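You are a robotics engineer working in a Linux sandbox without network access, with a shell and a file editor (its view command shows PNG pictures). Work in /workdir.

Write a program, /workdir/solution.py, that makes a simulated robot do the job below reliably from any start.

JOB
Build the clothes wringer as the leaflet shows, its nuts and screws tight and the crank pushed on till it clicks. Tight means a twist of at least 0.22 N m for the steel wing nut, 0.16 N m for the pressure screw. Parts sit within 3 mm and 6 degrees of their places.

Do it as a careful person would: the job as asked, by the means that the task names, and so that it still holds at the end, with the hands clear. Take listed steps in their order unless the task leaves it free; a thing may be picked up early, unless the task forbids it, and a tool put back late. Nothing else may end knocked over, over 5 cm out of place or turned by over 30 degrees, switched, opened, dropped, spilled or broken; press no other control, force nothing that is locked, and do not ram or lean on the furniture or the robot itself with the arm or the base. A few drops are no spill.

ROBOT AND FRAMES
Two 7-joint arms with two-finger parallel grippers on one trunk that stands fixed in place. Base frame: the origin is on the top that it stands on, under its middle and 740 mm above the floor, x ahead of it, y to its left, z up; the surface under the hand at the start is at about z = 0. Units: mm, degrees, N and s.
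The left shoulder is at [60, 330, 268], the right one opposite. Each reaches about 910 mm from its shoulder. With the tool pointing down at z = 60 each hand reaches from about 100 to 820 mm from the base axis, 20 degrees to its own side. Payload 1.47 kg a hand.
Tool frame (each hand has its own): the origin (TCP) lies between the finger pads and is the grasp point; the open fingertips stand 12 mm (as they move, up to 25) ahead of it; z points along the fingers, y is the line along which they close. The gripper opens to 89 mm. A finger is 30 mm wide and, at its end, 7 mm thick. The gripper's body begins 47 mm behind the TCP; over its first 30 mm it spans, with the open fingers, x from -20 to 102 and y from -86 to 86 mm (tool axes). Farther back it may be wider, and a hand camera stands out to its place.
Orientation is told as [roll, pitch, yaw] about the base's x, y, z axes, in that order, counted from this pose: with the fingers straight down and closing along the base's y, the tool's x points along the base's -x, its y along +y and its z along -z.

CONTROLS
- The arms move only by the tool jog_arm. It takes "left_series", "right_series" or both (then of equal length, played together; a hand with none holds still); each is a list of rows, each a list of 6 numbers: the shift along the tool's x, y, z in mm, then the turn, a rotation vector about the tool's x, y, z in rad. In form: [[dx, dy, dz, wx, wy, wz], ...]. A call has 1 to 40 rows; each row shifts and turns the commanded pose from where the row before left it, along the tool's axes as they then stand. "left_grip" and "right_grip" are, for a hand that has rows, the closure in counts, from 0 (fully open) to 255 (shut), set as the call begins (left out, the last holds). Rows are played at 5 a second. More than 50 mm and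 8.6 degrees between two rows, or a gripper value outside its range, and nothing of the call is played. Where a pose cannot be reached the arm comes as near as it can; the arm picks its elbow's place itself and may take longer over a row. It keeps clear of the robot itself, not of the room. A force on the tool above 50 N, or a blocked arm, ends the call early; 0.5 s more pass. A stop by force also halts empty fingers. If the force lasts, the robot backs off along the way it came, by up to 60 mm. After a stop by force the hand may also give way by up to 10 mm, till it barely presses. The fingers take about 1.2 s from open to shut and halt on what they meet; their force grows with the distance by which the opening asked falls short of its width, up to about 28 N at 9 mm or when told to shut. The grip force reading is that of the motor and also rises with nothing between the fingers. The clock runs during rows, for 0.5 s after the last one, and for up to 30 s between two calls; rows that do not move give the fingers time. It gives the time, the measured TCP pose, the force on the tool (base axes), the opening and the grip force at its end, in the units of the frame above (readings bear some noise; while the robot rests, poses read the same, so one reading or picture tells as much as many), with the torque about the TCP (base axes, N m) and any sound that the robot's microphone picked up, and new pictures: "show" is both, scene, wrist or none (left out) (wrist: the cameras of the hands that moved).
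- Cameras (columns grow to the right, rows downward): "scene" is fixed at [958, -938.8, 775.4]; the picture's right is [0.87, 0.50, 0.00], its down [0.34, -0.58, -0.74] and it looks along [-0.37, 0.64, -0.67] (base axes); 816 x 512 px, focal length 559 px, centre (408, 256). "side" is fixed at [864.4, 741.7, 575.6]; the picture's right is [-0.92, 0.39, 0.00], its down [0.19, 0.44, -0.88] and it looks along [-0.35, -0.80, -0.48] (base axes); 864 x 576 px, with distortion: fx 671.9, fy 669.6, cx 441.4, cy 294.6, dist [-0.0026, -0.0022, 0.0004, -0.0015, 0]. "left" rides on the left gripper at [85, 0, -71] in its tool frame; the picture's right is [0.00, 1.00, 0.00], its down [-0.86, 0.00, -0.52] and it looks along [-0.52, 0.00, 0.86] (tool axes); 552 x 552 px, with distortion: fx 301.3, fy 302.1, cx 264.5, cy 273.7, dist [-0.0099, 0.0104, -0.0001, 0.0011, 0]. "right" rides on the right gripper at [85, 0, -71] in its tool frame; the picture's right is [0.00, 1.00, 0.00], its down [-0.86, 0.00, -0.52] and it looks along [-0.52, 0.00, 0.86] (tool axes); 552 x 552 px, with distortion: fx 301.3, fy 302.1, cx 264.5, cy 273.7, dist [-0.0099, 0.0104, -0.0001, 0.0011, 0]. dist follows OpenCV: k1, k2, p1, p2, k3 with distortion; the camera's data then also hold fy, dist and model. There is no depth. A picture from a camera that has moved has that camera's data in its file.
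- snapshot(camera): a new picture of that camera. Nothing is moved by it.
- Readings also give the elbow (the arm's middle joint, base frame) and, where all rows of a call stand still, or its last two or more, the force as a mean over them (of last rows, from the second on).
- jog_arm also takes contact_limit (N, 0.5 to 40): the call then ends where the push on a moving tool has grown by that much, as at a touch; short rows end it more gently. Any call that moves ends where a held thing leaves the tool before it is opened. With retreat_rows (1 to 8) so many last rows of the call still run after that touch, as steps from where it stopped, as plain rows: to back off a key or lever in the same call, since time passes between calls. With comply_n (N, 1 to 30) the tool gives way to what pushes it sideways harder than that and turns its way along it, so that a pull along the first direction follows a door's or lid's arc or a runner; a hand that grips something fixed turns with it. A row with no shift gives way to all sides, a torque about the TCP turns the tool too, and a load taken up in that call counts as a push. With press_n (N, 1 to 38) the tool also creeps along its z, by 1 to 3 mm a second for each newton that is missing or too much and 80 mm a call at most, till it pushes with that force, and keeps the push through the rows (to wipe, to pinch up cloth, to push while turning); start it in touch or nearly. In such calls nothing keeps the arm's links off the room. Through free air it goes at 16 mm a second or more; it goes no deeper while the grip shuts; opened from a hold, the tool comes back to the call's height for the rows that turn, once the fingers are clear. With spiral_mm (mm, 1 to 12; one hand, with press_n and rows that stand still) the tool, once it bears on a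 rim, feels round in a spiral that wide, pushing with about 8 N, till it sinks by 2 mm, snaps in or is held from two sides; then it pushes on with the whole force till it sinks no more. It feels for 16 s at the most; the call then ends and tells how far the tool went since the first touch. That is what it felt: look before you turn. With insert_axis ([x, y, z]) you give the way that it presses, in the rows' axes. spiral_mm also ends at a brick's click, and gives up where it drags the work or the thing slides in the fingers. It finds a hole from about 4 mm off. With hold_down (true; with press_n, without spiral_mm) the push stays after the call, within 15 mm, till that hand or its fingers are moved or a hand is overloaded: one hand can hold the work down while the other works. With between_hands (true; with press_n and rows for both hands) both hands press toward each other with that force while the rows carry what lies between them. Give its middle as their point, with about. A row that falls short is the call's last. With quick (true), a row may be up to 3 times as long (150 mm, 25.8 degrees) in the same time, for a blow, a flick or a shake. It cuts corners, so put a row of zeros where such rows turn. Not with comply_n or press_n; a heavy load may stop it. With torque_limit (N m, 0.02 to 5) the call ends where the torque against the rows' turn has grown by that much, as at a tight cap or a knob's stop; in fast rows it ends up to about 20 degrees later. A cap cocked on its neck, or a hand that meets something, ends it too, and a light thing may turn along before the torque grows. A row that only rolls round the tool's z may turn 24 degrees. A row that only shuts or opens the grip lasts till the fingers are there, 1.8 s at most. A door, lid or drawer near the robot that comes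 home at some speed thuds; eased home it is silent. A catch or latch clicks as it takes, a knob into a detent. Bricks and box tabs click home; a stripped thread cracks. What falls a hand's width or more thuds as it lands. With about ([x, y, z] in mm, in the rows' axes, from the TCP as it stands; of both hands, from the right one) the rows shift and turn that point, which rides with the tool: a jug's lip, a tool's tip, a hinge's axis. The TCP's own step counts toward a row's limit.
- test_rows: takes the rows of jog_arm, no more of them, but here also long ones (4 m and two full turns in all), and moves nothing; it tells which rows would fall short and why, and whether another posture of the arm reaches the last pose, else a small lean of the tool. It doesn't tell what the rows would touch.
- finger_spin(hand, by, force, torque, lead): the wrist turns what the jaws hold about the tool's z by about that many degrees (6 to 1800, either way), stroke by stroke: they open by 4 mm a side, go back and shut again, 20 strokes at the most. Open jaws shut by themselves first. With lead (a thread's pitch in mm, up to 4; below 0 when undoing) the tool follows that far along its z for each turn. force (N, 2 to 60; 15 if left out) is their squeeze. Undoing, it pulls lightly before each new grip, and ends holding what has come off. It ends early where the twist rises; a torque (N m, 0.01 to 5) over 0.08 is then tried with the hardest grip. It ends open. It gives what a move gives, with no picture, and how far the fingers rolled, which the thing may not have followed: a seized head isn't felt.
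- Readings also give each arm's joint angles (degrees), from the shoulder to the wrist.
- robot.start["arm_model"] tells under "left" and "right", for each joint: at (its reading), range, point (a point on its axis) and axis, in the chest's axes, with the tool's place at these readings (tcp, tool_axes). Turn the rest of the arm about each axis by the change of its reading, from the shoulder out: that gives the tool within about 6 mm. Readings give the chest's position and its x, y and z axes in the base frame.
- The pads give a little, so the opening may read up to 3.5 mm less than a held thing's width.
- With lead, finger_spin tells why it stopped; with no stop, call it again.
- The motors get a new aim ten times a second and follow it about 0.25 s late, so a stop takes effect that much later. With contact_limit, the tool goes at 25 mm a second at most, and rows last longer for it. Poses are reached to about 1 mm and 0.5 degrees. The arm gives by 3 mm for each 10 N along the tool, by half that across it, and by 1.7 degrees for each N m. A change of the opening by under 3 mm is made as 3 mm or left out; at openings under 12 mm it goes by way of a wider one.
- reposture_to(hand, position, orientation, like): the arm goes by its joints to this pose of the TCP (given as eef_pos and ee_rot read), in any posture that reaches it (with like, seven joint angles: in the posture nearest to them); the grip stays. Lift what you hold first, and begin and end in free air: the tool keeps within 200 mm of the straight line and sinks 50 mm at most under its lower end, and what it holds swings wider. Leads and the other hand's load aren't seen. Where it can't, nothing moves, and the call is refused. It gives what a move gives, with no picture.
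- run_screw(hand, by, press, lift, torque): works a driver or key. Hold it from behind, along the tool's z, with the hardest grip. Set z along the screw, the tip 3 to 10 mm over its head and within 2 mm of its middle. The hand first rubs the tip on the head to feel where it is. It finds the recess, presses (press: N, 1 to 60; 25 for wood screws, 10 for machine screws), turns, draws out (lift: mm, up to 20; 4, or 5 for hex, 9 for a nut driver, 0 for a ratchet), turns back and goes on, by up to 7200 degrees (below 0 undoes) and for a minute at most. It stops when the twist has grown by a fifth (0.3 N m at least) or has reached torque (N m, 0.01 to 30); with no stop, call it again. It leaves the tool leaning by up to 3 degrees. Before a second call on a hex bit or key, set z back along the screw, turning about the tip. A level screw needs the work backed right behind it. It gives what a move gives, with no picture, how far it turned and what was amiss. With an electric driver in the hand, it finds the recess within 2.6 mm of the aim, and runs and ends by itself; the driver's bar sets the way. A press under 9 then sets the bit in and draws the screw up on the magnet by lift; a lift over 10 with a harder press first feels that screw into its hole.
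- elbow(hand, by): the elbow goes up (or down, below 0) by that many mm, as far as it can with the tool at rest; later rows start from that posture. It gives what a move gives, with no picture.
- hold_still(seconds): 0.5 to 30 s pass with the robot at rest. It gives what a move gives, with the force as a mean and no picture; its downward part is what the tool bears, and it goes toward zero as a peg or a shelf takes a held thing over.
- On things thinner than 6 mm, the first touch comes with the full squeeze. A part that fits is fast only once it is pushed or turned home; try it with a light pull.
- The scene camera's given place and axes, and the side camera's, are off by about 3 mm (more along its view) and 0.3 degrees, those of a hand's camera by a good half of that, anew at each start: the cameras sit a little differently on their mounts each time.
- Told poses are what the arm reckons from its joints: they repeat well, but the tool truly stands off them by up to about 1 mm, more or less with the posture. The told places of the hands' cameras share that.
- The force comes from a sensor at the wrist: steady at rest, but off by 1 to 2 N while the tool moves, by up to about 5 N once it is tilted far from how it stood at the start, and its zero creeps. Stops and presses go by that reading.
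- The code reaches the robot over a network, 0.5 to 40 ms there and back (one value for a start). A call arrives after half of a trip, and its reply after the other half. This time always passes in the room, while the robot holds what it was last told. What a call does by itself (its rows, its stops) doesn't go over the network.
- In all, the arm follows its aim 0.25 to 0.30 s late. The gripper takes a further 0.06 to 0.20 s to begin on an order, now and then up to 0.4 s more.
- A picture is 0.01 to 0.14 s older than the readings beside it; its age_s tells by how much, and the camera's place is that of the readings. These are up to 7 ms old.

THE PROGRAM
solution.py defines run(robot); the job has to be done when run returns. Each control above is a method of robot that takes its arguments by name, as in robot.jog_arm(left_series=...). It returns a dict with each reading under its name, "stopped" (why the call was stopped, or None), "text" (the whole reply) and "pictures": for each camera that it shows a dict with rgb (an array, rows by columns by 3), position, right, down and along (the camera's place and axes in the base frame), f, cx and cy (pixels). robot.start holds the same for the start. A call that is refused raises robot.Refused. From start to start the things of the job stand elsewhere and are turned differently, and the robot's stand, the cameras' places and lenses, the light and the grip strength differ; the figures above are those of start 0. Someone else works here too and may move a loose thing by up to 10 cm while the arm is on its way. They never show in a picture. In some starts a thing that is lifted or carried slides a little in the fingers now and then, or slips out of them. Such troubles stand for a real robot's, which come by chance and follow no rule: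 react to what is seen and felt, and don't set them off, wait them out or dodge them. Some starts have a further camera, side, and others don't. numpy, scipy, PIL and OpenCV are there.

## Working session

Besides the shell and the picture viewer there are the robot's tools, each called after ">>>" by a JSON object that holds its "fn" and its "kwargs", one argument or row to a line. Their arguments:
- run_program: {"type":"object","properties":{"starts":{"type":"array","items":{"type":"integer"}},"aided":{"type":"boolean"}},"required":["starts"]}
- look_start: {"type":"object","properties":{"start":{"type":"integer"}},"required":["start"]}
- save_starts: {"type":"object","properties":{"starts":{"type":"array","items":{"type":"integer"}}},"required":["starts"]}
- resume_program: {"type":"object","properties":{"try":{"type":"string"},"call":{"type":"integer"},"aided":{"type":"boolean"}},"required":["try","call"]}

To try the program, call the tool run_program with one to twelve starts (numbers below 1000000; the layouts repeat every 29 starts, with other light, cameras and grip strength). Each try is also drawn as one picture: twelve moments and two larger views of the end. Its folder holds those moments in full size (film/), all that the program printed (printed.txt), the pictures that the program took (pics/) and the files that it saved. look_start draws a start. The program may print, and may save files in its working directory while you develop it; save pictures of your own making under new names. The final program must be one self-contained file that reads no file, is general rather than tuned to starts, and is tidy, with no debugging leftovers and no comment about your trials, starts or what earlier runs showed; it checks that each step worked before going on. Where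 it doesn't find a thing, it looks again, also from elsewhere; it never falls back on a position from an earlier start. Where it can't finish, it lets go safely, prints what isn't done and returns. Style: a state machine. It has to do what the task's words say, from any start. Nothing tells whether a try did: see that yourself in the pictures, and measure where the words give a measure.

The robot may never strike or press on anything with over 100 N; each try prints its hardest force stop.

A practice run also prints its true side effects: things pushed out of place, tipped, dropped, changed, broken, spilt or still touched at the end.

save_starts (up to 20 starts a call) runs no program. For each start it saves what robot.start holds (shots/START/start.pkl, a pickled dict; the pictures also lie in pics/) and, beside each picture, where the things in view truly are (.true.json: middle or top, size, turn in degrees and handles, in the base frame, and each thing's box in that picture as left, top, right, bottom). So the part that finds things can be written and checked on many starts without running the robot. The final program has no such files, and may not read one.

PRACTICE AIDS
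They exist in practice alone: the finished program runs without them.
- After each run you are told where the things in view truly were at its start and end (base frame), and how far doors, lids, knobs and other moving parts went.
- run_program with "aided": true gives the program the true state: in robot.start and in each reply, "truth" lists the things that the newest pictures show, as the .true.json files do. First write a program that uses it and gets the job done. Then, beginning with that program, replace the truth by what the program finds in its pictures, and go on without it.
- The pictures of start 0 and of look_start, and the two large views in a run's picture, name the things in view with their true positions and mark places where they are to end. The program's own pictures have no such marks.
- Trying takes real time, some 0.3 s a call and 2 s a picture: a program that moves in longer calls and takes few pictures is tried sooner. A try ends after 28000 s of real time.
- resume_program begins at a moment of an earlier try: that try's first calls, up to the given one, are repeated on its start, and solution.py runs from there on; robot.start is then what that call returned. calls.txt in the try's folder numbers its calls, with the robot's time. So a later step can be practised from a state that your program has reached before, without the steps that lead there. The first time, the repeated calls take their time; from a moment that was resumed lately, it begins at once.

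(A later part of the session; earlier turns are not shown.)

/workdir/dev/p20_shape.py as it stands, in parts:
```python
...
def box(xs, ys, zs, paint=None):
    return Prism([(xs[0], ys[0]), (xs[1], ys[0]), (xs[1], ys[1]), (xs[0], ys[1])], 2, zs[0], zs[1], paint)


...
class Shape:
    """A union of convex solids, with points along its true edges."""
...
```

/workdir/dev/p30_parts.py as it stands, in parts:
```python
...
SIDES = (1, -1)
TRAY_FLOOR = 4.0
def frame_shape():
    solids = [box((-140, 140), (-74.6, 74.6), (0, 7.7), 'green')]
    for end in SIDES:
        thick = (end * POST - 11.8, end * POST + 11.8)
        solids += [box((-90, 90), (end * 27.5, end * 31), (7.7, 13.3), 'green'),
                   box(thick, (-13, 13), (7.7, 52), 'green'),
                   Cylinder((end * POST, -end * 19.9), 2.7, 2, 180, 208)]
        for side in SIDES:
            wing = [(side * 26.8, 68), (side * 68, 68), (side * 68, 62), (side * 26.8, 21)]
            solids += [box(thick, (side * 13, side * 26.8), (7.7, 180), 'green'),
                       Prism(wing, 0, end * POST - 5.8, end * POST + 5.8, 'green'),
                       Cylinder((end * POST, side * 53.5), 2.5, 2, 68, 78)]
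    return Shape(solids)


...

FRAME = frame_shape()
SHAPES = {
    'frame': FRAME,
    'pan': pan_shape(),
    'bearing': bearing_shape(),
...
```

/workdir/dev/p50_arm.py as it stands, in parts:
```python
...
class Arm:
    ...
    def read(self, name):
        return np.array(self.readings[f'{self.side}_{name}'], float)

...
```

```bash
cd /workdir; cat dev/p70_job.py dev/build.py dev/tail.py dev/lib.py dev/show.py
```

```text
# ---------------------------------------------------------------- the job

class Job:
    """The state machine. Each state is a method that returns the next state."""

    def __init__(self, robot):
        self.robot, readings = robot, dict(robot.start)
        self.left, self.right = self.arms = [Arm(robot, side, readings) for side in ('left', 'right')]
        self.bench, self.todo = None, list(STEPS)
        self.thing = self.plan = None

    @property
    def step(self):
        return self.todo[0]

    @property
    def arm(self):
        return self.plan.arm

    def run(self):
        state = self.wake
        while state:
            state = state()

    # ---- getting about

    def home(self, arm):
        return upright((330, 280, 400), 180) if arm is self.left else upright((400, -600, 380), 150)

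    def go(self, arm, goal, opening=None):
        """Takes a hand to a pose, with the other arm out of its way."""
        other = self.right if arm is self.left else self.left
        if gap(other.pose, self.home(other))[0] > 20:
            other.travel(self.home(other), self.bench.ceiling)
        arm.travel(goal, self.bench.ceiling, opening)

    # ---- looking round

    def wake(self):
        for arm in (self.right, self.left):
            arm.shift(Z * (390 - arm.aim[2, 3]), pace=45)
        self.left.unwind(self.home(self.left))
        self.right.unwind(upright((480, -150, 350), 180, 6))
        return self.find_frame

    def find_frame(self):
        view, sort = self.right.look(), KINDS['frame']
        guesses = sweep(view, FRAME, np.eye(4), (470, view.pose[1, 3]), 230, sort.period, 4)
        where, likely = max((track(view, FRAME, guess, sort.doubt) for _, guess in guesses), key=lambda found: found[1])
        self.bench = Bench(where if where[1, 0] > 0 else where @ flat(0, 0, 0, 180))
        return self.survey

    def survey(self):
        x, y, _ = self.bench.frame[:3, 3]
        sightings = []
        for arm, side, spots in ((self.left, 1, [(520, 330)]), (self.right, -1, [(620, 0), (520, -330)])):
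            views = []
            for yaw in (180 + side * 90, 180, 180 - side * 150):
                self.go(arm, upright((x, y + side * 85, 295), yaw, 10))
                views.append(arm.look())
            arm.mount, frame = calibrate(views, self.bench.frame)
            self.bench.set_frame(frame)
            for far, aside in spots:
                self.go(arm, upright((far - 15, y + aside, 260), 180, 14))
                view = arm.look()
                for kind in list(KINDS)[1:]:
                    sightings += self.bench.sightings(view, kind, (far, y + aside), 220)
        self.bench.take_in(sightings, 0.55)
        return self.choose

    # ---- taking a part

    def choose(self):
        if not self.todo:
            return None
        loose = [thing for thing in self.bench.things if thing.kind == self.step.kind and thing.seat is None]
        for self.thing in loose:
            self.plan = make_plan(self.bench, self.arms, self.thing, self.step)
            if self.plan:
                return self.pick
        raise Setback('no plan')

    def pick(self):
        arm, thing, grip = self.arm, self.thing, self.plan.grip
        doubt = KINDS[thing.kind].doubt
        self.go(arm, shifted(thing.pose @ grip.pose @ pose((0, 0, -30)), Z * 70), approach_opening(grip))
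        views = [arm.look()]
        guess = thing.pose
        thing.pose, likely = track(views[0], thing.shape, guess, doubt, self.bench.solids(thing))
        arm.line(thing.pose @ grip.pose @ pose((0, 0, -28)), rest=2)
        views.append(arm.look())
        thing.pose = refine(views, thing.shape, thing.pose, guess, doubt, self.bench.solids(thing))
        tool = thing.pose @ grip.pose
        arm.line(tool @ pose((0, 0, -16)), pace=10)
        if arm.line(tool, pace=3, rest=2, contact_limit=6):
            raise Setback('touched')
        arm.settle(tool, 0.5)
        arm.grip(0)
        print('  width', arm.opening, 'force', arm.wrench)
        arm.load = (thing.shape, inverse(grip.pose))
        arm.line(arm.aim @ pose((0, 0, -30)), pace=8)
        return self.carry

    # ---- putting it in

    def aim_for(self, lift):
        return shifted(self.bench.frame @ self.plan.goal @ inverse(self.arm.load[1]), Z * lift)

    def compare(self):
        """Measures the held part and the frame in one picture."""
        arm, (shape, held) = self.arm, self.arm.load
        view, bench = arm.look(), self.bench
        doubt = spread(1.2, 1.2, 0.8, 1.0, 1.0, 0.5)
        if 'roller' in self.thing.kind:
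            doubt[3] = 1e-4
        where, likely = track(view, shape, view.tool @ held, doubt, [(FRAME, bench.frame)] + bench.built())
        arm.load = (shape, inverse(view.tool) @ where)
        frame = refine([view], FRAME, bench.frame, bench.frame, spread(1, 1, 0.4, 0.1, 0.1, 0.2), [(shape, where)] + bench.built())
        bench.set_frame(frame)

    def carry(self):
        arm, step = self.arm, self.step
        self.go(arm, self.aim_for(max(step.entry, 125 if 'roller' in step.kind else 0) + 30))
        self.compare()
        arm.line(self.aim_for(step.entry + 6), pace=15, rest=2)
        self.compare()
        return self.insert

    def insert(self):
        arm, step = self.arm, self.step
        arm.line(self.aim_for(step.entry + 3), pace=5, rest=2)
        arm.settle(self.aim_for(step.entry + 3))
        arm.play([], rest=2)
        free = arm.wrench
        for lift in (step.entry, step.entry - 2, step.entry - 4):
            if lift < self.plan.release:
                break
            arm.shift(Z * (self.aim_for(lift)[2, 3] - arm.aim[2, 3]), pace=1.5, rest=3)
            print('  lift', lift, 'felt', arm.wrench - free, 'off', (arm.pose - self.aim_for(lift))[:3, 3])
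            if (arm.wrench - free)[2] > 3:
                raise Setback('blocked')
        low = self.plan.release - (0 if self.plan.release else 3)
        stopped = arm.shift(Z * (self.aim_for(low + 8)[2, 3] - arm.aim[2, 3]), pace=4, contact_limit=6) if step.entry > low + 12 else None
        stopped = stopped or arm.shift(Z * (self.aim_for(low)[2, 3] - arm.aim[2, 3]), pace=1, contact_limit=4)
        arm.play([], rest=3)
        print('  end', stopped, 'felt', arm.wrench - free, 'off', (arm.pose - self.aim_for(0))[:3, 3])
        arm.grip(parting_opening(self.plan.grip))
        arm.load = None
        arm.shift(Z * (self.aim_for2 - arm.aim[2, 3]) if False else Z * 40, pace=10, rest=2)
        return self.check

    def check(self):
        arm, bench, thing = self.arm, self.bench, self.thing
        view = arm.look()
        doubt = spread(1.5, 1.5, 3, 0.01 if 'roller' in thing.kind else 2, 2, 0.01 if thing.kind == 'spring' else 1)
        where, likely = track(view, thing.shape, bench.frame @ self.plan.goal, doubt, [(FRAME, bench.frame)] + bench.built())
        thing.seat = inverse(bench.frame) @ where
        print('  seat', thing.seat[:3, 3], gap(thing.seat, self.plan.goal), likely)
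        thing.seat = self.plan.goal
        bench.set_frame(bench.frame)
        self.todo.pop(0)
        return self.choose


def run(robot):
    Job(robot).run()
import sys,glob,argparse
a=argparse.ArgumentParser(); a.add_argument('--resume'); a.add_argument('--stop'); a.add_argument('--first'); a.add_argument('--extra'); a.add_argument('--skip',type=int,default=0); a.add_argument('--final',action='store_true'); a=a.parse_args()
src='\n\n'.join(open(f).read().strip('\n')+'\n' for f in sorted(glob.glob('/workdir/dev/p[0-9][0-9]_*.py')))
if not a.final:
    res=None
    if a.resume: r,c=a.resume.split(':'); res=f'/workdir/runs/{r}/s{int(c):04d}.pkl'; open(res)
    src+=f"\nRESUME={res!r}; STOP={tuple(a.stop.split(':')) if a.stop else None!r}; FIRST={a.first!r}; SKIP={a.skip}\n"
    src+="STATES='wake find_frame survey choose search pick relocate carry insert fasten mount_crank push_crank check mend finish give_up inspect put_down tidy'.split()\n"
    src+=open('/workdir/dev/tail.py').read()
    if a.extra: src+='\n'+open('/workdir/dev/'+a.extra).read()
compile(src,'solution.py','exec'); open('/workdir/solution.py','w').write(src); print(len(src.split('\n')),'lines')


# ======== dev hooks
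import pickle, os, glob, time, traceback
np.set_printoptions(precision=2, suppress=True, linewidth=170)
DEV = dict(calls=0, shots=[], n=0, last=None)
class _Robot:
    def __init__(s, r): s._r = r; s.start = r.start; s.Refused = r.Refused
    def __getattr__(s, k):
        f = getattr(s._r, k)
        def g(**a):
            DEV['calls'] += 1
            rep = f(**a)
            if k != 'snapshot':
                extra = [l for l in rep['text'].split('\n') if not l.startswith(('t:', 'left_', 'right_', 'chest', 'left joints', 'right joints')) and l.strip()]
                if extra or rep['stopped']: print('   #%d' % DEV['calls'], k, rep['stopped'], [e[:200] for e in extra if rep['stopped'] is None or rep['stopped'] not in e])
                DEV['t'] = rep['t']
            return rep
        return g
_look = Arm.look
def _lk(s):
    pic = s.robot.snapshot(camera=s.side)['pictures'][s.side]
    v = View(pic, s.opening, s.mount); v.no = DEV['calls']; v.side = s.side
    pickle.dump(dict(pic=pic, opening=s.opening, mount=s.mount, side=s.side, state=DEV.get('state')), open('v%04d.pkl' % v.no, 'wb'))
    return v
Arm.look = _lk
def _name(shape): return next((k for k, v in SHAPES.items() if v is shape), '?')
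_refine = refine
def refine(views, shape, where, prior, doubt, others=(), **k):
    out = _refine(views, shape, where, prior, doubt, others, **k)
    if not DEV.get('quiet'):
        v = views[-1]
        DEV.setdefault('fits', []).append(dict(no=v.no, kind=_name(shape), where=out, prior=prior, doubt=doubt, others=[(_name(a), b) for a, b in others], state=DEV.get('state')))
        print('    fit v%d %s d' % (v.no, _name(shape)), untwist(inverse(prior) @ out) * [1, 1, 1, 57.3, 57.3, 57.3], 'like %.2f' % (likeness(v, shape, out, others) or -1))
    return out
def _quiet(f):
    def g(*a, **k):
        q = DEV.get('quiet'); DEV['quiet'] = True
        try: return f(*a, **k)
        finally: DEV['quiet'] = q
    return g
Bench.sightings = _quiet(Bench.sightings)
def _dump(job):
    def enc(v):
        if isinstance(v, Plan): return ('plan', v.arm.side, {k: x for k, x in vars(v).items() if k != 'arm'})
        return v
    d = dict(job={k: enc(v) for k, v in vars(job).items() if k not in ('robot', 'arms', 'left', 'right', 'todo')}, todo=[s.name for s in job.todo],
             arms={a.side: dict(aim=a.aim, mount=a.mount, load=a.load and (_name(a.load[0]), a.load[1]), told_opening=a.told_opening) for a in job.arms},
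             readings={k: v for k, v in job.left.readings.items() if k not in ('pictures', 'truth')}, calls=DEV['calls'])
    return d
class _U(pickle.Unpickler):
    def find_class(s, m, n): return globals()[n] if n in ('Bench', 'Thing', 'Grip', 'Plan', 'Step') else super().find_class(m, n)
def _plain(o):
    if type(o).__name__ in ('Bench', 'Thing', 'Grip'):
        if id(o) not in _plain.m: _plain.m[id(o)] = {'__cls': type(o).__name__}; _plain.m[id(o)].update({k: _plain(v) for k, v in vars(o).items()})
        return _plain.m[id(o)]
    if isinstance(o, dict): return {k: _plain(v) for k, v in o.items()}
    if isinstance(o, (list, tuple)): return type(o)(_plain(v) for v in o)
    return o
def _unplain(o):
    if isinstance(o, dict) and '__cls' in o:
        if id(o) not in _unplain.m:
            x = object.__new__(globals()[o['__cls']]); _unplain.m[id(o)] = x
            vars(x).update({k: _unplain(v) for k, v in o.items() if k != '__cls'})
        return _unplain.m[id(o)]
    if isinstance(o, dict): return {k: _unplain(v) for k, v in o.items()}
    if isinstance(o, (list, tuple)): return type(o)(_unplain(v) for v in o)
    return o
def _wrap(name):
    f = getattr(Job, name)
    def g(s):
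        DEV['state'] = (name, s.todo[0].name if s.todo else None)
        _plain.m = {}
        pickle.dump(dict(_plain(_dump(s)), state=name), open('s%04d.pkl' % DEV['calls'], 'wb'))
        pickle.dump(DEV.get('fits', []), open('fits.pkl', 'wb'))
        print('[%d t=%.0f r=%.0f] %s: %s' % (DEV['calls'], DEV.get('t', 0), time.time() - DEV['t0'], name, DEV['state'][1]),
              (s.plan.arm.side, s.plan.grip.pose[:3, 3], round(s.plan.grip.cost, 1), s.plan.release) if name == 'pick' else '')
        if STOP and (name, DEV['state'][1]) == STOP: return None
        return f(s)
    g.__name__ = name
    setattr(Job, name, g)
for _n in STATES: _wrap(_n) if hasattr(Job, _n) else None
def run(robot):
    DEV['t0'] = time.time()
    r = _Robot(robot); first = None
    if RESUME:
        _unplain.m = {}; raw = pickle.load(open(RESUME, 'rb')); d = _unplain(raw)
        r.start = {**d['readings'], **robot.start}; DEV['calls'] = d['calls']
    job = Job(r)
    if RESUME:
        for k, v in d['job'].items():
            if isinstance(v, tuple) and v and isinstance(v[0], str) and v[0] == 'plan':
                v = Plan(arm=getattr(job, v[1]), **v[2])
            setattr(job, k, v)
        last = [i for i, s in enumerate(STEPS) if d['todo'] and s.name == d['todo'][0]]
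        job.todo = STEPS[last[0]:] if last else STEPS[SKIP:]
        for a in job.arms:
            vars(a).update(d['arms'][a.side]); a.load = a.load and (SHAPES[a.load[0]], a.load[1])
        Job.wake = lambda s: getattr(s, FIRST or d['state'])
    try:
        EXTRA(job) if 'EXTRA' in globals() else job.run()
    except Exception:
        traceback.print_exc(file=__import__('sys').stdout)
    pickle.dump(DEV.get('fits', []), open('fits.pkl', 'wb'))
    print('END calls', DEV['calls'], 't', DEV.get('t'), 'real', round(time.time() - DEV['t0']))
import glob,pickle,time,os
for _f in sorted(glob.glob('/workdir/dev/p[0-9][0-9]_*.py')): exec(compile(open(_f).read(),_f,'exec'))
from tools import montage
def mk(shot,mount=np.eye(4)): return View(shot['pic'],shot['read'][shot['cam']+'_grip_width'],mount)
def draw(v,items,scale=2,margin=None,others=()):
    im=cv2.resize(v.rgb.clip(0,255).astype(np.uint8),None,fx=scale,fy=scale,interpolation=cv2.INTER_CUBIC); al=[]
    for k,(sh,T) in enumerate(items):
        P,_=v.edges(sh,T,others); uv=v.project(apply(T,P)); al.append(uv)
        for u in uv: cv2.circle(im,tuple(((u+.5)*scale*8-4).round().astype(int)),8,[(255,0,255),(0,255,255),(255,255,0)][k%3],-1,cv2.LINE_AA,3)
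    al=np.vstack(al) if al else []
    if len(al) and margin is not None:
        a=np.maximum((al.min(0)-margin)*scale,0).astype(int); b=((al.max(0)+margin)*scale).astype(int); im=im[a[1]:b[1],a[0]:b[0]]
    return im
np.set_printoptions(precision=2,suppress=True,linewidth=160)
def view(run,no):
    d=pickle.load(open(f'/workdir/runs/{run}/v{no:04d}.pkl','rb')); return View(d['pic'],d['opening'],d['mount'])
def fits(run): return pickle.load(open(f'/workdir/runs/{run}/fits.pkl','rb'))
def shown(run,no,scale=2,margin=None,plain=False):
    v=view(run,no); im=cv2.resize(v.rgb.clip(0,255).astype(np.uint8),None,fx=scale,fy=scale,interpolation=cv2.INTER_CUBIC); al=[]
    for k,f in enumerate([f for f in fits(run) if f['no']==no and f['kind'] in SHAPES]):
        P,_=v.edges(SHAPES[f['kind']],f['where'],[(SHAPES[a],b) for a,b in f['others'] if a in SHAPES]); uv=v.project(apply(f['where'],P))
        if f['kind']!='frame' or not al: al.append(uv)
        if not plain:
          for u in uv: cv2.circle(im,tuple(((u+.5)*scale*8-4).round().astype(int)),8,[(255,0,255),(0,255,255),(255,255,0)][k%3],-1,cv2.LINE_AA,3)
    al=np.vstack(al) if al else []
    if len(al) and margin is not None:
        a=np.maximum((al.min(0)-margin)*scale,0).astype(int); b=((al.max(0)+margin)*scale).astype(int); im=im[a[1]:b[1],a[0]:b[0]]
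    cv2.putText(im,f'{run[4:]} {no}',(3,14),0,.5,(255,255,0),1)
    return im
from lib import *
import argparse
a=argparse.ArgumentParser(); a.add_argument('items',nargs='+'); a.add_argument('-s',type=float,default=1); a.add_argument('-m',type=float); a.add_argument('-c',type=int,default=3); a.add_argument('-p',action='store_true'); a=a.parse_args()
ims=[]
for it in a.items:
    r,ns=it.split(':')
    for n in ns.split(','): ims.append(shown(r,int(n),a.s,a.m,a.p))
montage(ims,a.c,'/workdir/pics/m.png')
```

View /workdir/start0/pics/000_scene.png

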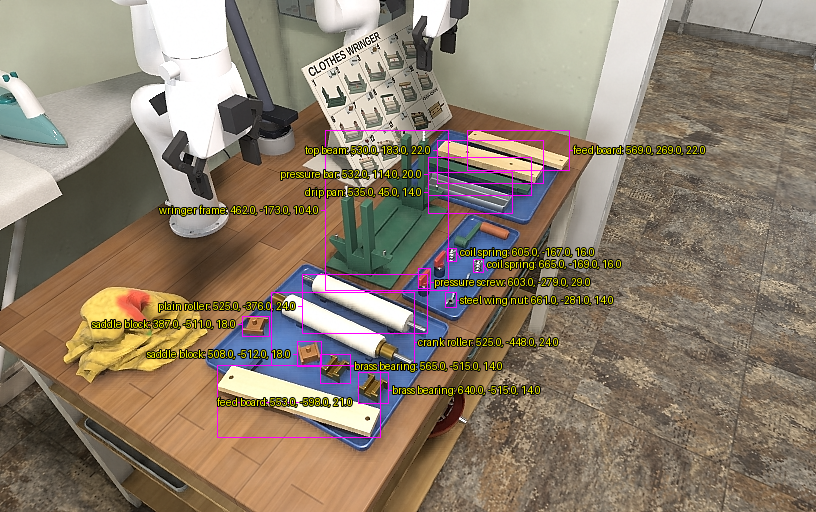

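View /workdir/pics/leaf.png

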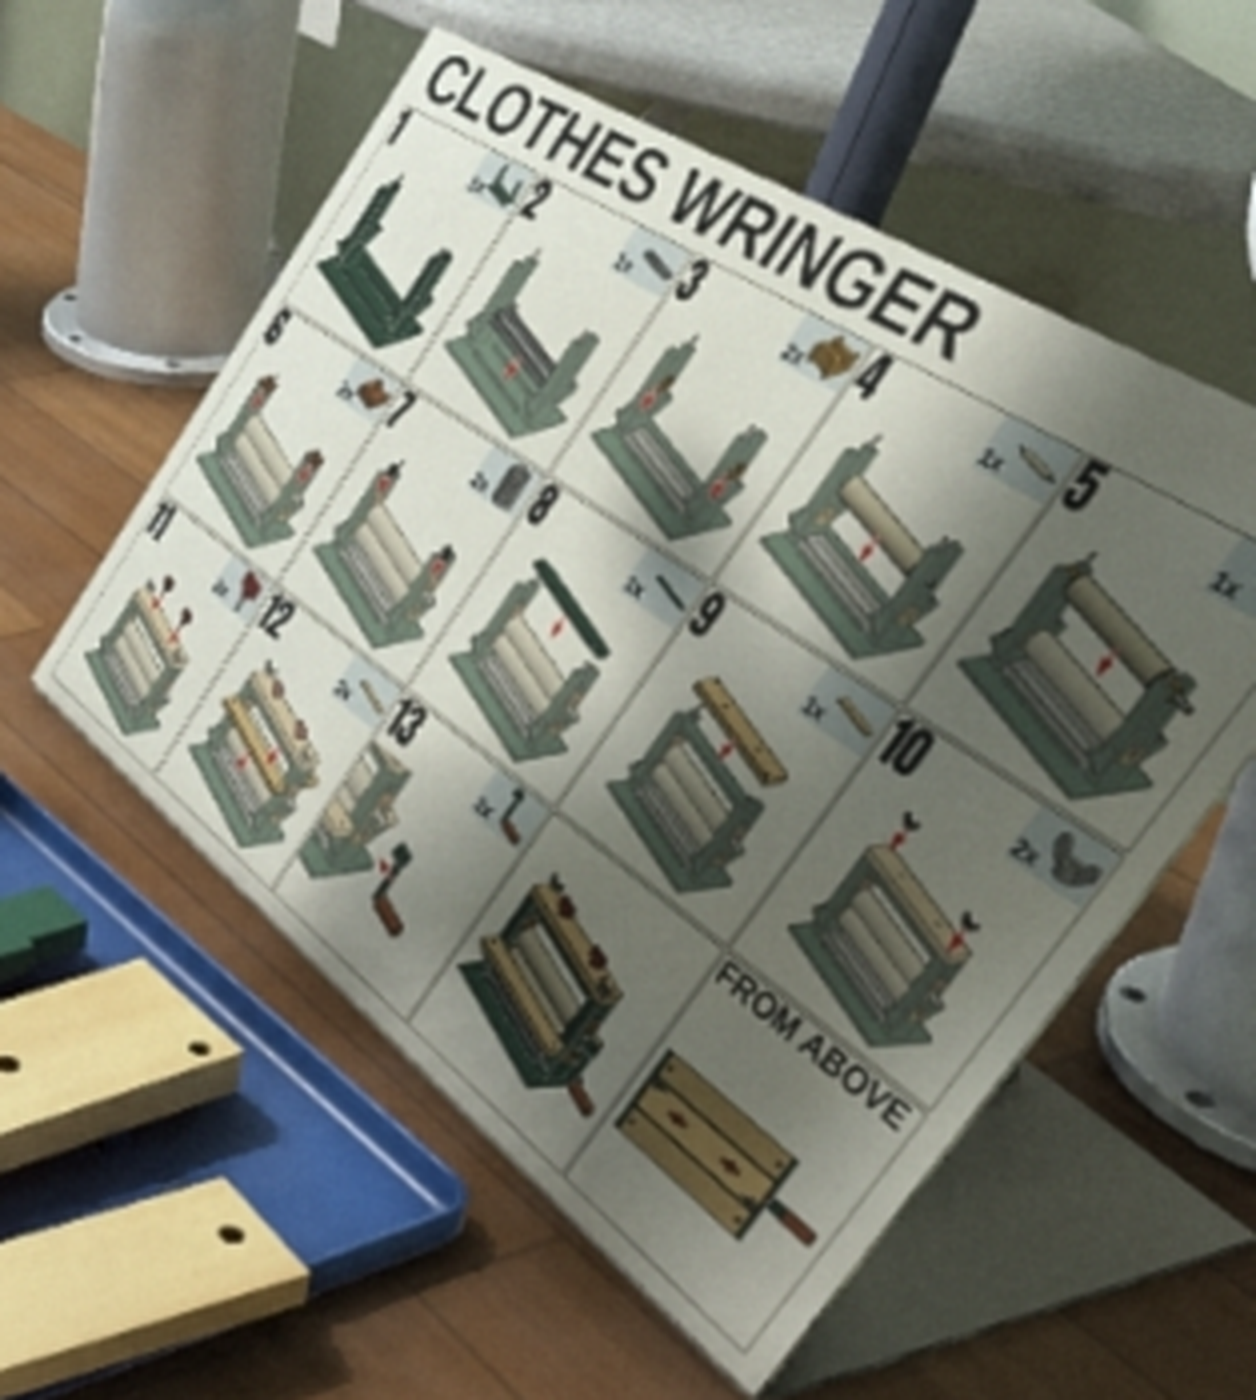

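```bash
cd /workdir; cat runs/010_start0/printed.txt | head -80; cat runs/010_start0/calls.txt | cut -c1-150 | head -70; ls runs/010_start0
```

```text
[0 t=0 r=0] wake: drip pan 
[4 t=10 r=40] find_frame: drip pan 
    fit v5 frame d [-2.05  2.54  0.99  0.09  0.09  1.38] like 0.49
    fit v5 frame d [-20.22   2.82   0.39   0.18  -0.05  -1.18] like 0.16
    fit v5 frame d [25.51  4.11  1.19  0.15  0.06 -3.04] like 0.50
    fit v5 frame d [-10.77  -1.93  -0.05   0.03  -0.02   0.17] like 0.04
[5 t=10 r=42] survey: drip pan 
[25 t=67 r=260] choose: drip pan 
[25 t=67 r=260] pick: drip pan ('right', array([-22.  ,   0.  ,  21.58]), 0.0, 0.0)
    fit v27 pan d [ 0.1  -1.87  0.26 -0.33  0.32 -1.04] like 0.61
    fit v29 pan d [ 0.07 -2.08  0.04 -0.31  0.25 -0.91] like 0.54
  width 50.0 force [-0.18 -0.1   6.25 -0.18 -0.45 -0.07]
[38 t=92 r=372] carry: drip pan 
    fit v40 pan d [-0.64 -1.82 -0.62  0.51 -1.19 -0.15] like 0.51
    fit v40 frame d [0. 0. 0. 0. 0. 0.] like -1.00
    fit v42 pan d [-0.56  0.65 -2.02  0.07  0.96  0.31] like 0.55
    fit v42 frame d [0. 0. 0. 0. 0. 0.] like -1.00
[42 t=99 r=410] insert: drip pan 
  lift 172 felt [ 0.16 -0.39  0.57  0.07  0.01  0.  ] off [-0.51  0.57 -0.37]
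  lift 170 felt [-0.15 -0.25  0.72  0.02 -0.04  0.  ] off [-0.21 -0.23 -0.67]
  lift 168 felt [-0.26 -0.35  0.69  0.05 -0.05  0.  ] off [-0.31  0.07 -0.47]
   #55 jog_arm stopped in row 5 (right hand): the force on the tool changed by as much as was asked; the commanded pose now lies on the row's line, as far along as the tool got []
  end stopped in row 5 (right hand): the force on the tool changed by as much as was asked; the commanded pose now lies on the row's line, as far along as the tool got felt [ 0.09 -0.61  2.13  0.29  0.05 -0.02] off [ 1.99 -0.13  2.63]
[58 t=128 r=548] check: drip pan 
    fit v59 pan d [-1.23 -0.27 -0.44 -0.02  0.3  -0.36] like 0.50
  seat [-1.23 -0.27 17.26] (1.334894910486665, 0.471638651938984) 0.502587431889723
[59 t=128 r=550] choose: right bearing 
[59 t=128 r=551] pick: right bearing ('right', array([  0.  , -15.  ,  25.45]), 0.0, 51.0)
    fit v62 bearing d [ 0.47  1.43 -1.43  0.3  -0.09  0.24] like 0.54
    fit v64 bearing d [ 0.46  1.31 -1.22  0.15 -0.2   0.21] like -0.02
   #66 jog_arm stopped in row 6 (right hand): the force on the tool changed by as much as was asked; the commanded pose now lies on the row's line, as far along as the tool got []
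Traceback (most recent call last):
  File "solution.py", line 1290, in run
    EXTRA(job) if 'EXTRA' in globals() else job.run()
                                            ~~~~~~~^^
  File "solution.py", line 1043, in run
    state = state()
  File "solution.py", line 1268, in g
    return f(s)
  File "solution.py", line 1116, in pick
    raise Setback('touched')
<run_path>.Setback: touched
END calls 66 t 140.1 real 599
1 1.4 s jog_arm
2 3.0 s jog_arm
3 6.7 s reposture_to
4 9.8 s reposture_to
5 9.8 s snapshot
6 14.1 s jog_arm
7 18.3 s jog_arm
8 18.3 s snapshot
9 22.5 s jog_arm
10 22.6 s snapshot
11 28.4 s jog_arm
12 28.4 s snapshot
13 34.3 s jog_arm
14 34.3 s snapshot
15 40.8 s jog_arm
16 44.2 s jog_arm
17 44.2 s snapshot
18 48.5 s jog_arm
19 48.5 s snapshot
20 54.3 s jog_arm
21 54.3 s snapshot
22 60.3 s jog_arm
23 60.3 s snapshot
24 67.2 s jog_arm
25 67.2 s snapshot
26 75.9 s jog_arm
27 75.9 s snapshot
28 78.0 s jog_arm
29 78.0 s snapshot
30 79.1 s jog_arm
31 81.3 s jog_arm
32 82.5 s jog_arm
33 83.7 s jog_arm
34 84.8 s jog_arm
35 86.0 s jog_arm
36 87.2 s jog_arm
37 90.0 s jog_arm
38 91.5 s jog_arm
39 97.1 s jog_arm
40 97.1 s snapshot
41 98.8 s jog_arm
42 98.9 s snapshot
43 100.2 s jog_arm
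44 101.4 s jog_arm
45 102.5 s jog_arm
46 103.7 s jog_arm
47 104.9 s jog_arm
48 106.1 s jog_arm
49 107.1 s jog_arm
50 108.9 s jog_arm
51 110.5 s jog_arm
52 112.0 s jog_arm
53 120.6 s jog_arm
54 121.4 s jog_arm
55 123.0 s jog_arm
56 124.2 s jog_arm
57 125.8 s jog_arm
58 127.6 s jog_arm
59 127.6 s snapshot
60 134.0 s jog_arm
61 135.2 s jog_arm
62 135.2 s snapshot
63 137.3 s jog_arm
64 137.3 s snapshot
65 138.4 s jog_arm
66 140.1 s jog_arm
calls.txt
film
film.png
fits.pkl
pics
printed.txt
s0000.pkl
s0004.pkl
s0005.pkl
s0025.pkl
s0038.pkl
s0042.pkl
s0058.pkl
s0059.pkl
solution.py
v0005.pkl
v0008.pkl
v0010.pkl
v0012.pkl
v0014.pkl
v0017.pkl
v0019.pkl
v0021.pkl
v0023.pkl
v0025.pkl
v0027.pkl
v0029.pkl
v0040.pkl
v0042.pkl
v0059.pkl
v0062.pkl
v0064.pkl
```

```bash
cd /workdir/dev; cat t6.py t1.py | head -60; python - <<'E'
import re
s=open('p30_parts.py').read()
s=s.replace("box((-140, 140), (-74.6, 74.6), (0, 7.7), 'green')","box((-140, 140), (-74.4, 74.4), (0, 11.5), 'green')")
s=s.replace("box((-90, 90), (end * 27.5, end * 31), (7.7, 13.3), 'green')","box((-90, 90), (end * 27, end * 30), (11.5, 18), 'green')")
s=s.replace("(7.7, 52)","(11.5, 52)").replace("(7.7, 180)","(11.5, 180)")
s=s.replace('''FRAME = frame_shape()
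SHAPES = {
    'frame': FRAME,
''','''def tray_shape(x, y):
    walls = [box((-x, x), (side * (y - 3), side * y), (0, 15.5)) for side in SIDES]
    walls += [box((side * (x - 3), side * x), (3 - y, y - 3), (0, 15.5)) for side in SIDES]
    return Shape(walls + [box((3 - x, x - 3), (3 - y, y - 3), (0, TRAY_FLOOR), 'blue')], spacing=12)


FRAME = frame_shape()
SHAPES = {
    'frame': FRAME,
    'tray': tray_shape(164.5, 139.5),
    'small tray': tray_shape(62, 144),
''')
open('p30_parts.py','w').write(s)
E
```

```text
from t1 import *
import sys
for s in map(int,sys.argv[1].split(',')):
    S=pickle.load(open(f'../runs/009_start{s}/shots.pkl','rb')); tr=truth(S); F=[T for k,T,_ in tr if k=='frame'][0]
    if F[1,0]<0: F=F@flat(0,0,0,180)
    vs=[mk(x) for x in S]; b=Bench(F); t0=time.time(); sg=[]
    for i,c in ((2,(520,F[1,3]+330)),(3,(520,F[1,3]-330)),(4,(630,F[1,3]))):
        for k in list(KINDS)[1:]: sg+=b.sightings(vs[i],k,c,200)
    b.take_in(sg,.55); sc={id(t):q for q,t in sg}
    print(s,round(time.time()-t0),'s',len(b.things),[(t.kind,round(sc[id(t)],2),round(min([np.linalg.norm((T-t.pose)[:2,3]) for k,T,_ in tr if k==t.kind],default=-1))) for t in b.things if sc[id(t)]<.85 or min([np.linalg.norm((T-t.pose)[:2,3]) for k,T,_ in tr if k==t.kind and k not in('nut','screw')],default=0)>5])
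    d=pickle.load(open(f'../shots/{s}/start.pkl','rb')); arms=[Arm(None,h,d) for h in ('left','right')]
    if len(sys.argv)>2:
      for st in STEPS:
        t0=time.time()
        for th in [t for t in b.things if t.kind==st.kind and t.seat is None]:
            p=make_plan(b,arms,th,st)
            if p: break
        if not p: print(' ',st.name,'NONE',round(time.time()-t0,1)); p=Plan(arms[0],KINDS[st.kind].grips[0],st.goals[0],0)
        else: print(' ',st.name,p.arm.side,p.grip.pose[:3,3],round(p.grip.cost,1),'yaw',round(p.arm.chain.wound_yaw(th.pose@p.grip.pose)),round(p.arm.chain.wound_yaw(F@p.goal@p.grip.pose)),'rel',p.release,round(time.time()-t0,1))
        th.seat=p.goal; b.set_frame(F)
from lib import *
NM={'drip pan':'pan','brass bearing':'bearing','plain roller':'plain roller','crank roller':'crank roller','saddle block':'saddle','coil spring':'spring','pressure bar':'bar','top beam':'beam','steel wing nut':'nut','pressure screw':'screw','feed board':'board','wringer frame':'frame'}
REST={'frame':0,'pan':14,'bearing':14,'plain roller':24,'crank roller':24,'saddle':18,'spring':4,'bar':20,'beam':22,'nut':4,'screw':4,'board':20,'crank':15}
def truth(S):
    out=[]
    for t in S[0]['truth0']:
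        k=NM[t['name']]; c=np.array(t['centre']); T=flat(c[0],c[1],c[2],t['yaw'])
        if k in('frame','spring','nut','screw'): T[2,3]=REST[k]
        if 'roller' in k: T=T@pose(rotation=rot(Z,-90))
        if k=='crank roller': T=T@pose((-13.5,0,0))
        out.append((k,T,t['tilt']))
    return out
if __name__=='__main__':
  for s in (1,5,6,7,10,14,15,22,23):
    S=pickle.load(open(f'../runs/009_start{s}/shots.pkl','rb')); tr=truth(S); F=[T for k,T,_ in tr if k=='frame'][0]
    vs=[mk(x) for x in S]; t0=time.time()
    c=sweep(vs[5],FRAME,np.eye(4),(460,F[1,3]+30),250,180,3); t1=time.time()
    T,q=track(vs[5],FRAME,c[0][1],spread(3,3,1,.2,.2,1.5))
    m,T2=calibrate(vs[5:8],T)
    print(s,[round(a,2) for a,_ in c],round(q,2),'err',(T2-F)[:3,3],round(wrap(yaw_of(T2)-yaw_of(F),180),2),round(tilt_of(T2),2),'mount',untwist(m)*[1,1,1,57,57,57],[round(likeness(v,FRAME,T2),2) for v in vs[5:8]],round(t1-t0,2),round(time.time()-t1,2))
```

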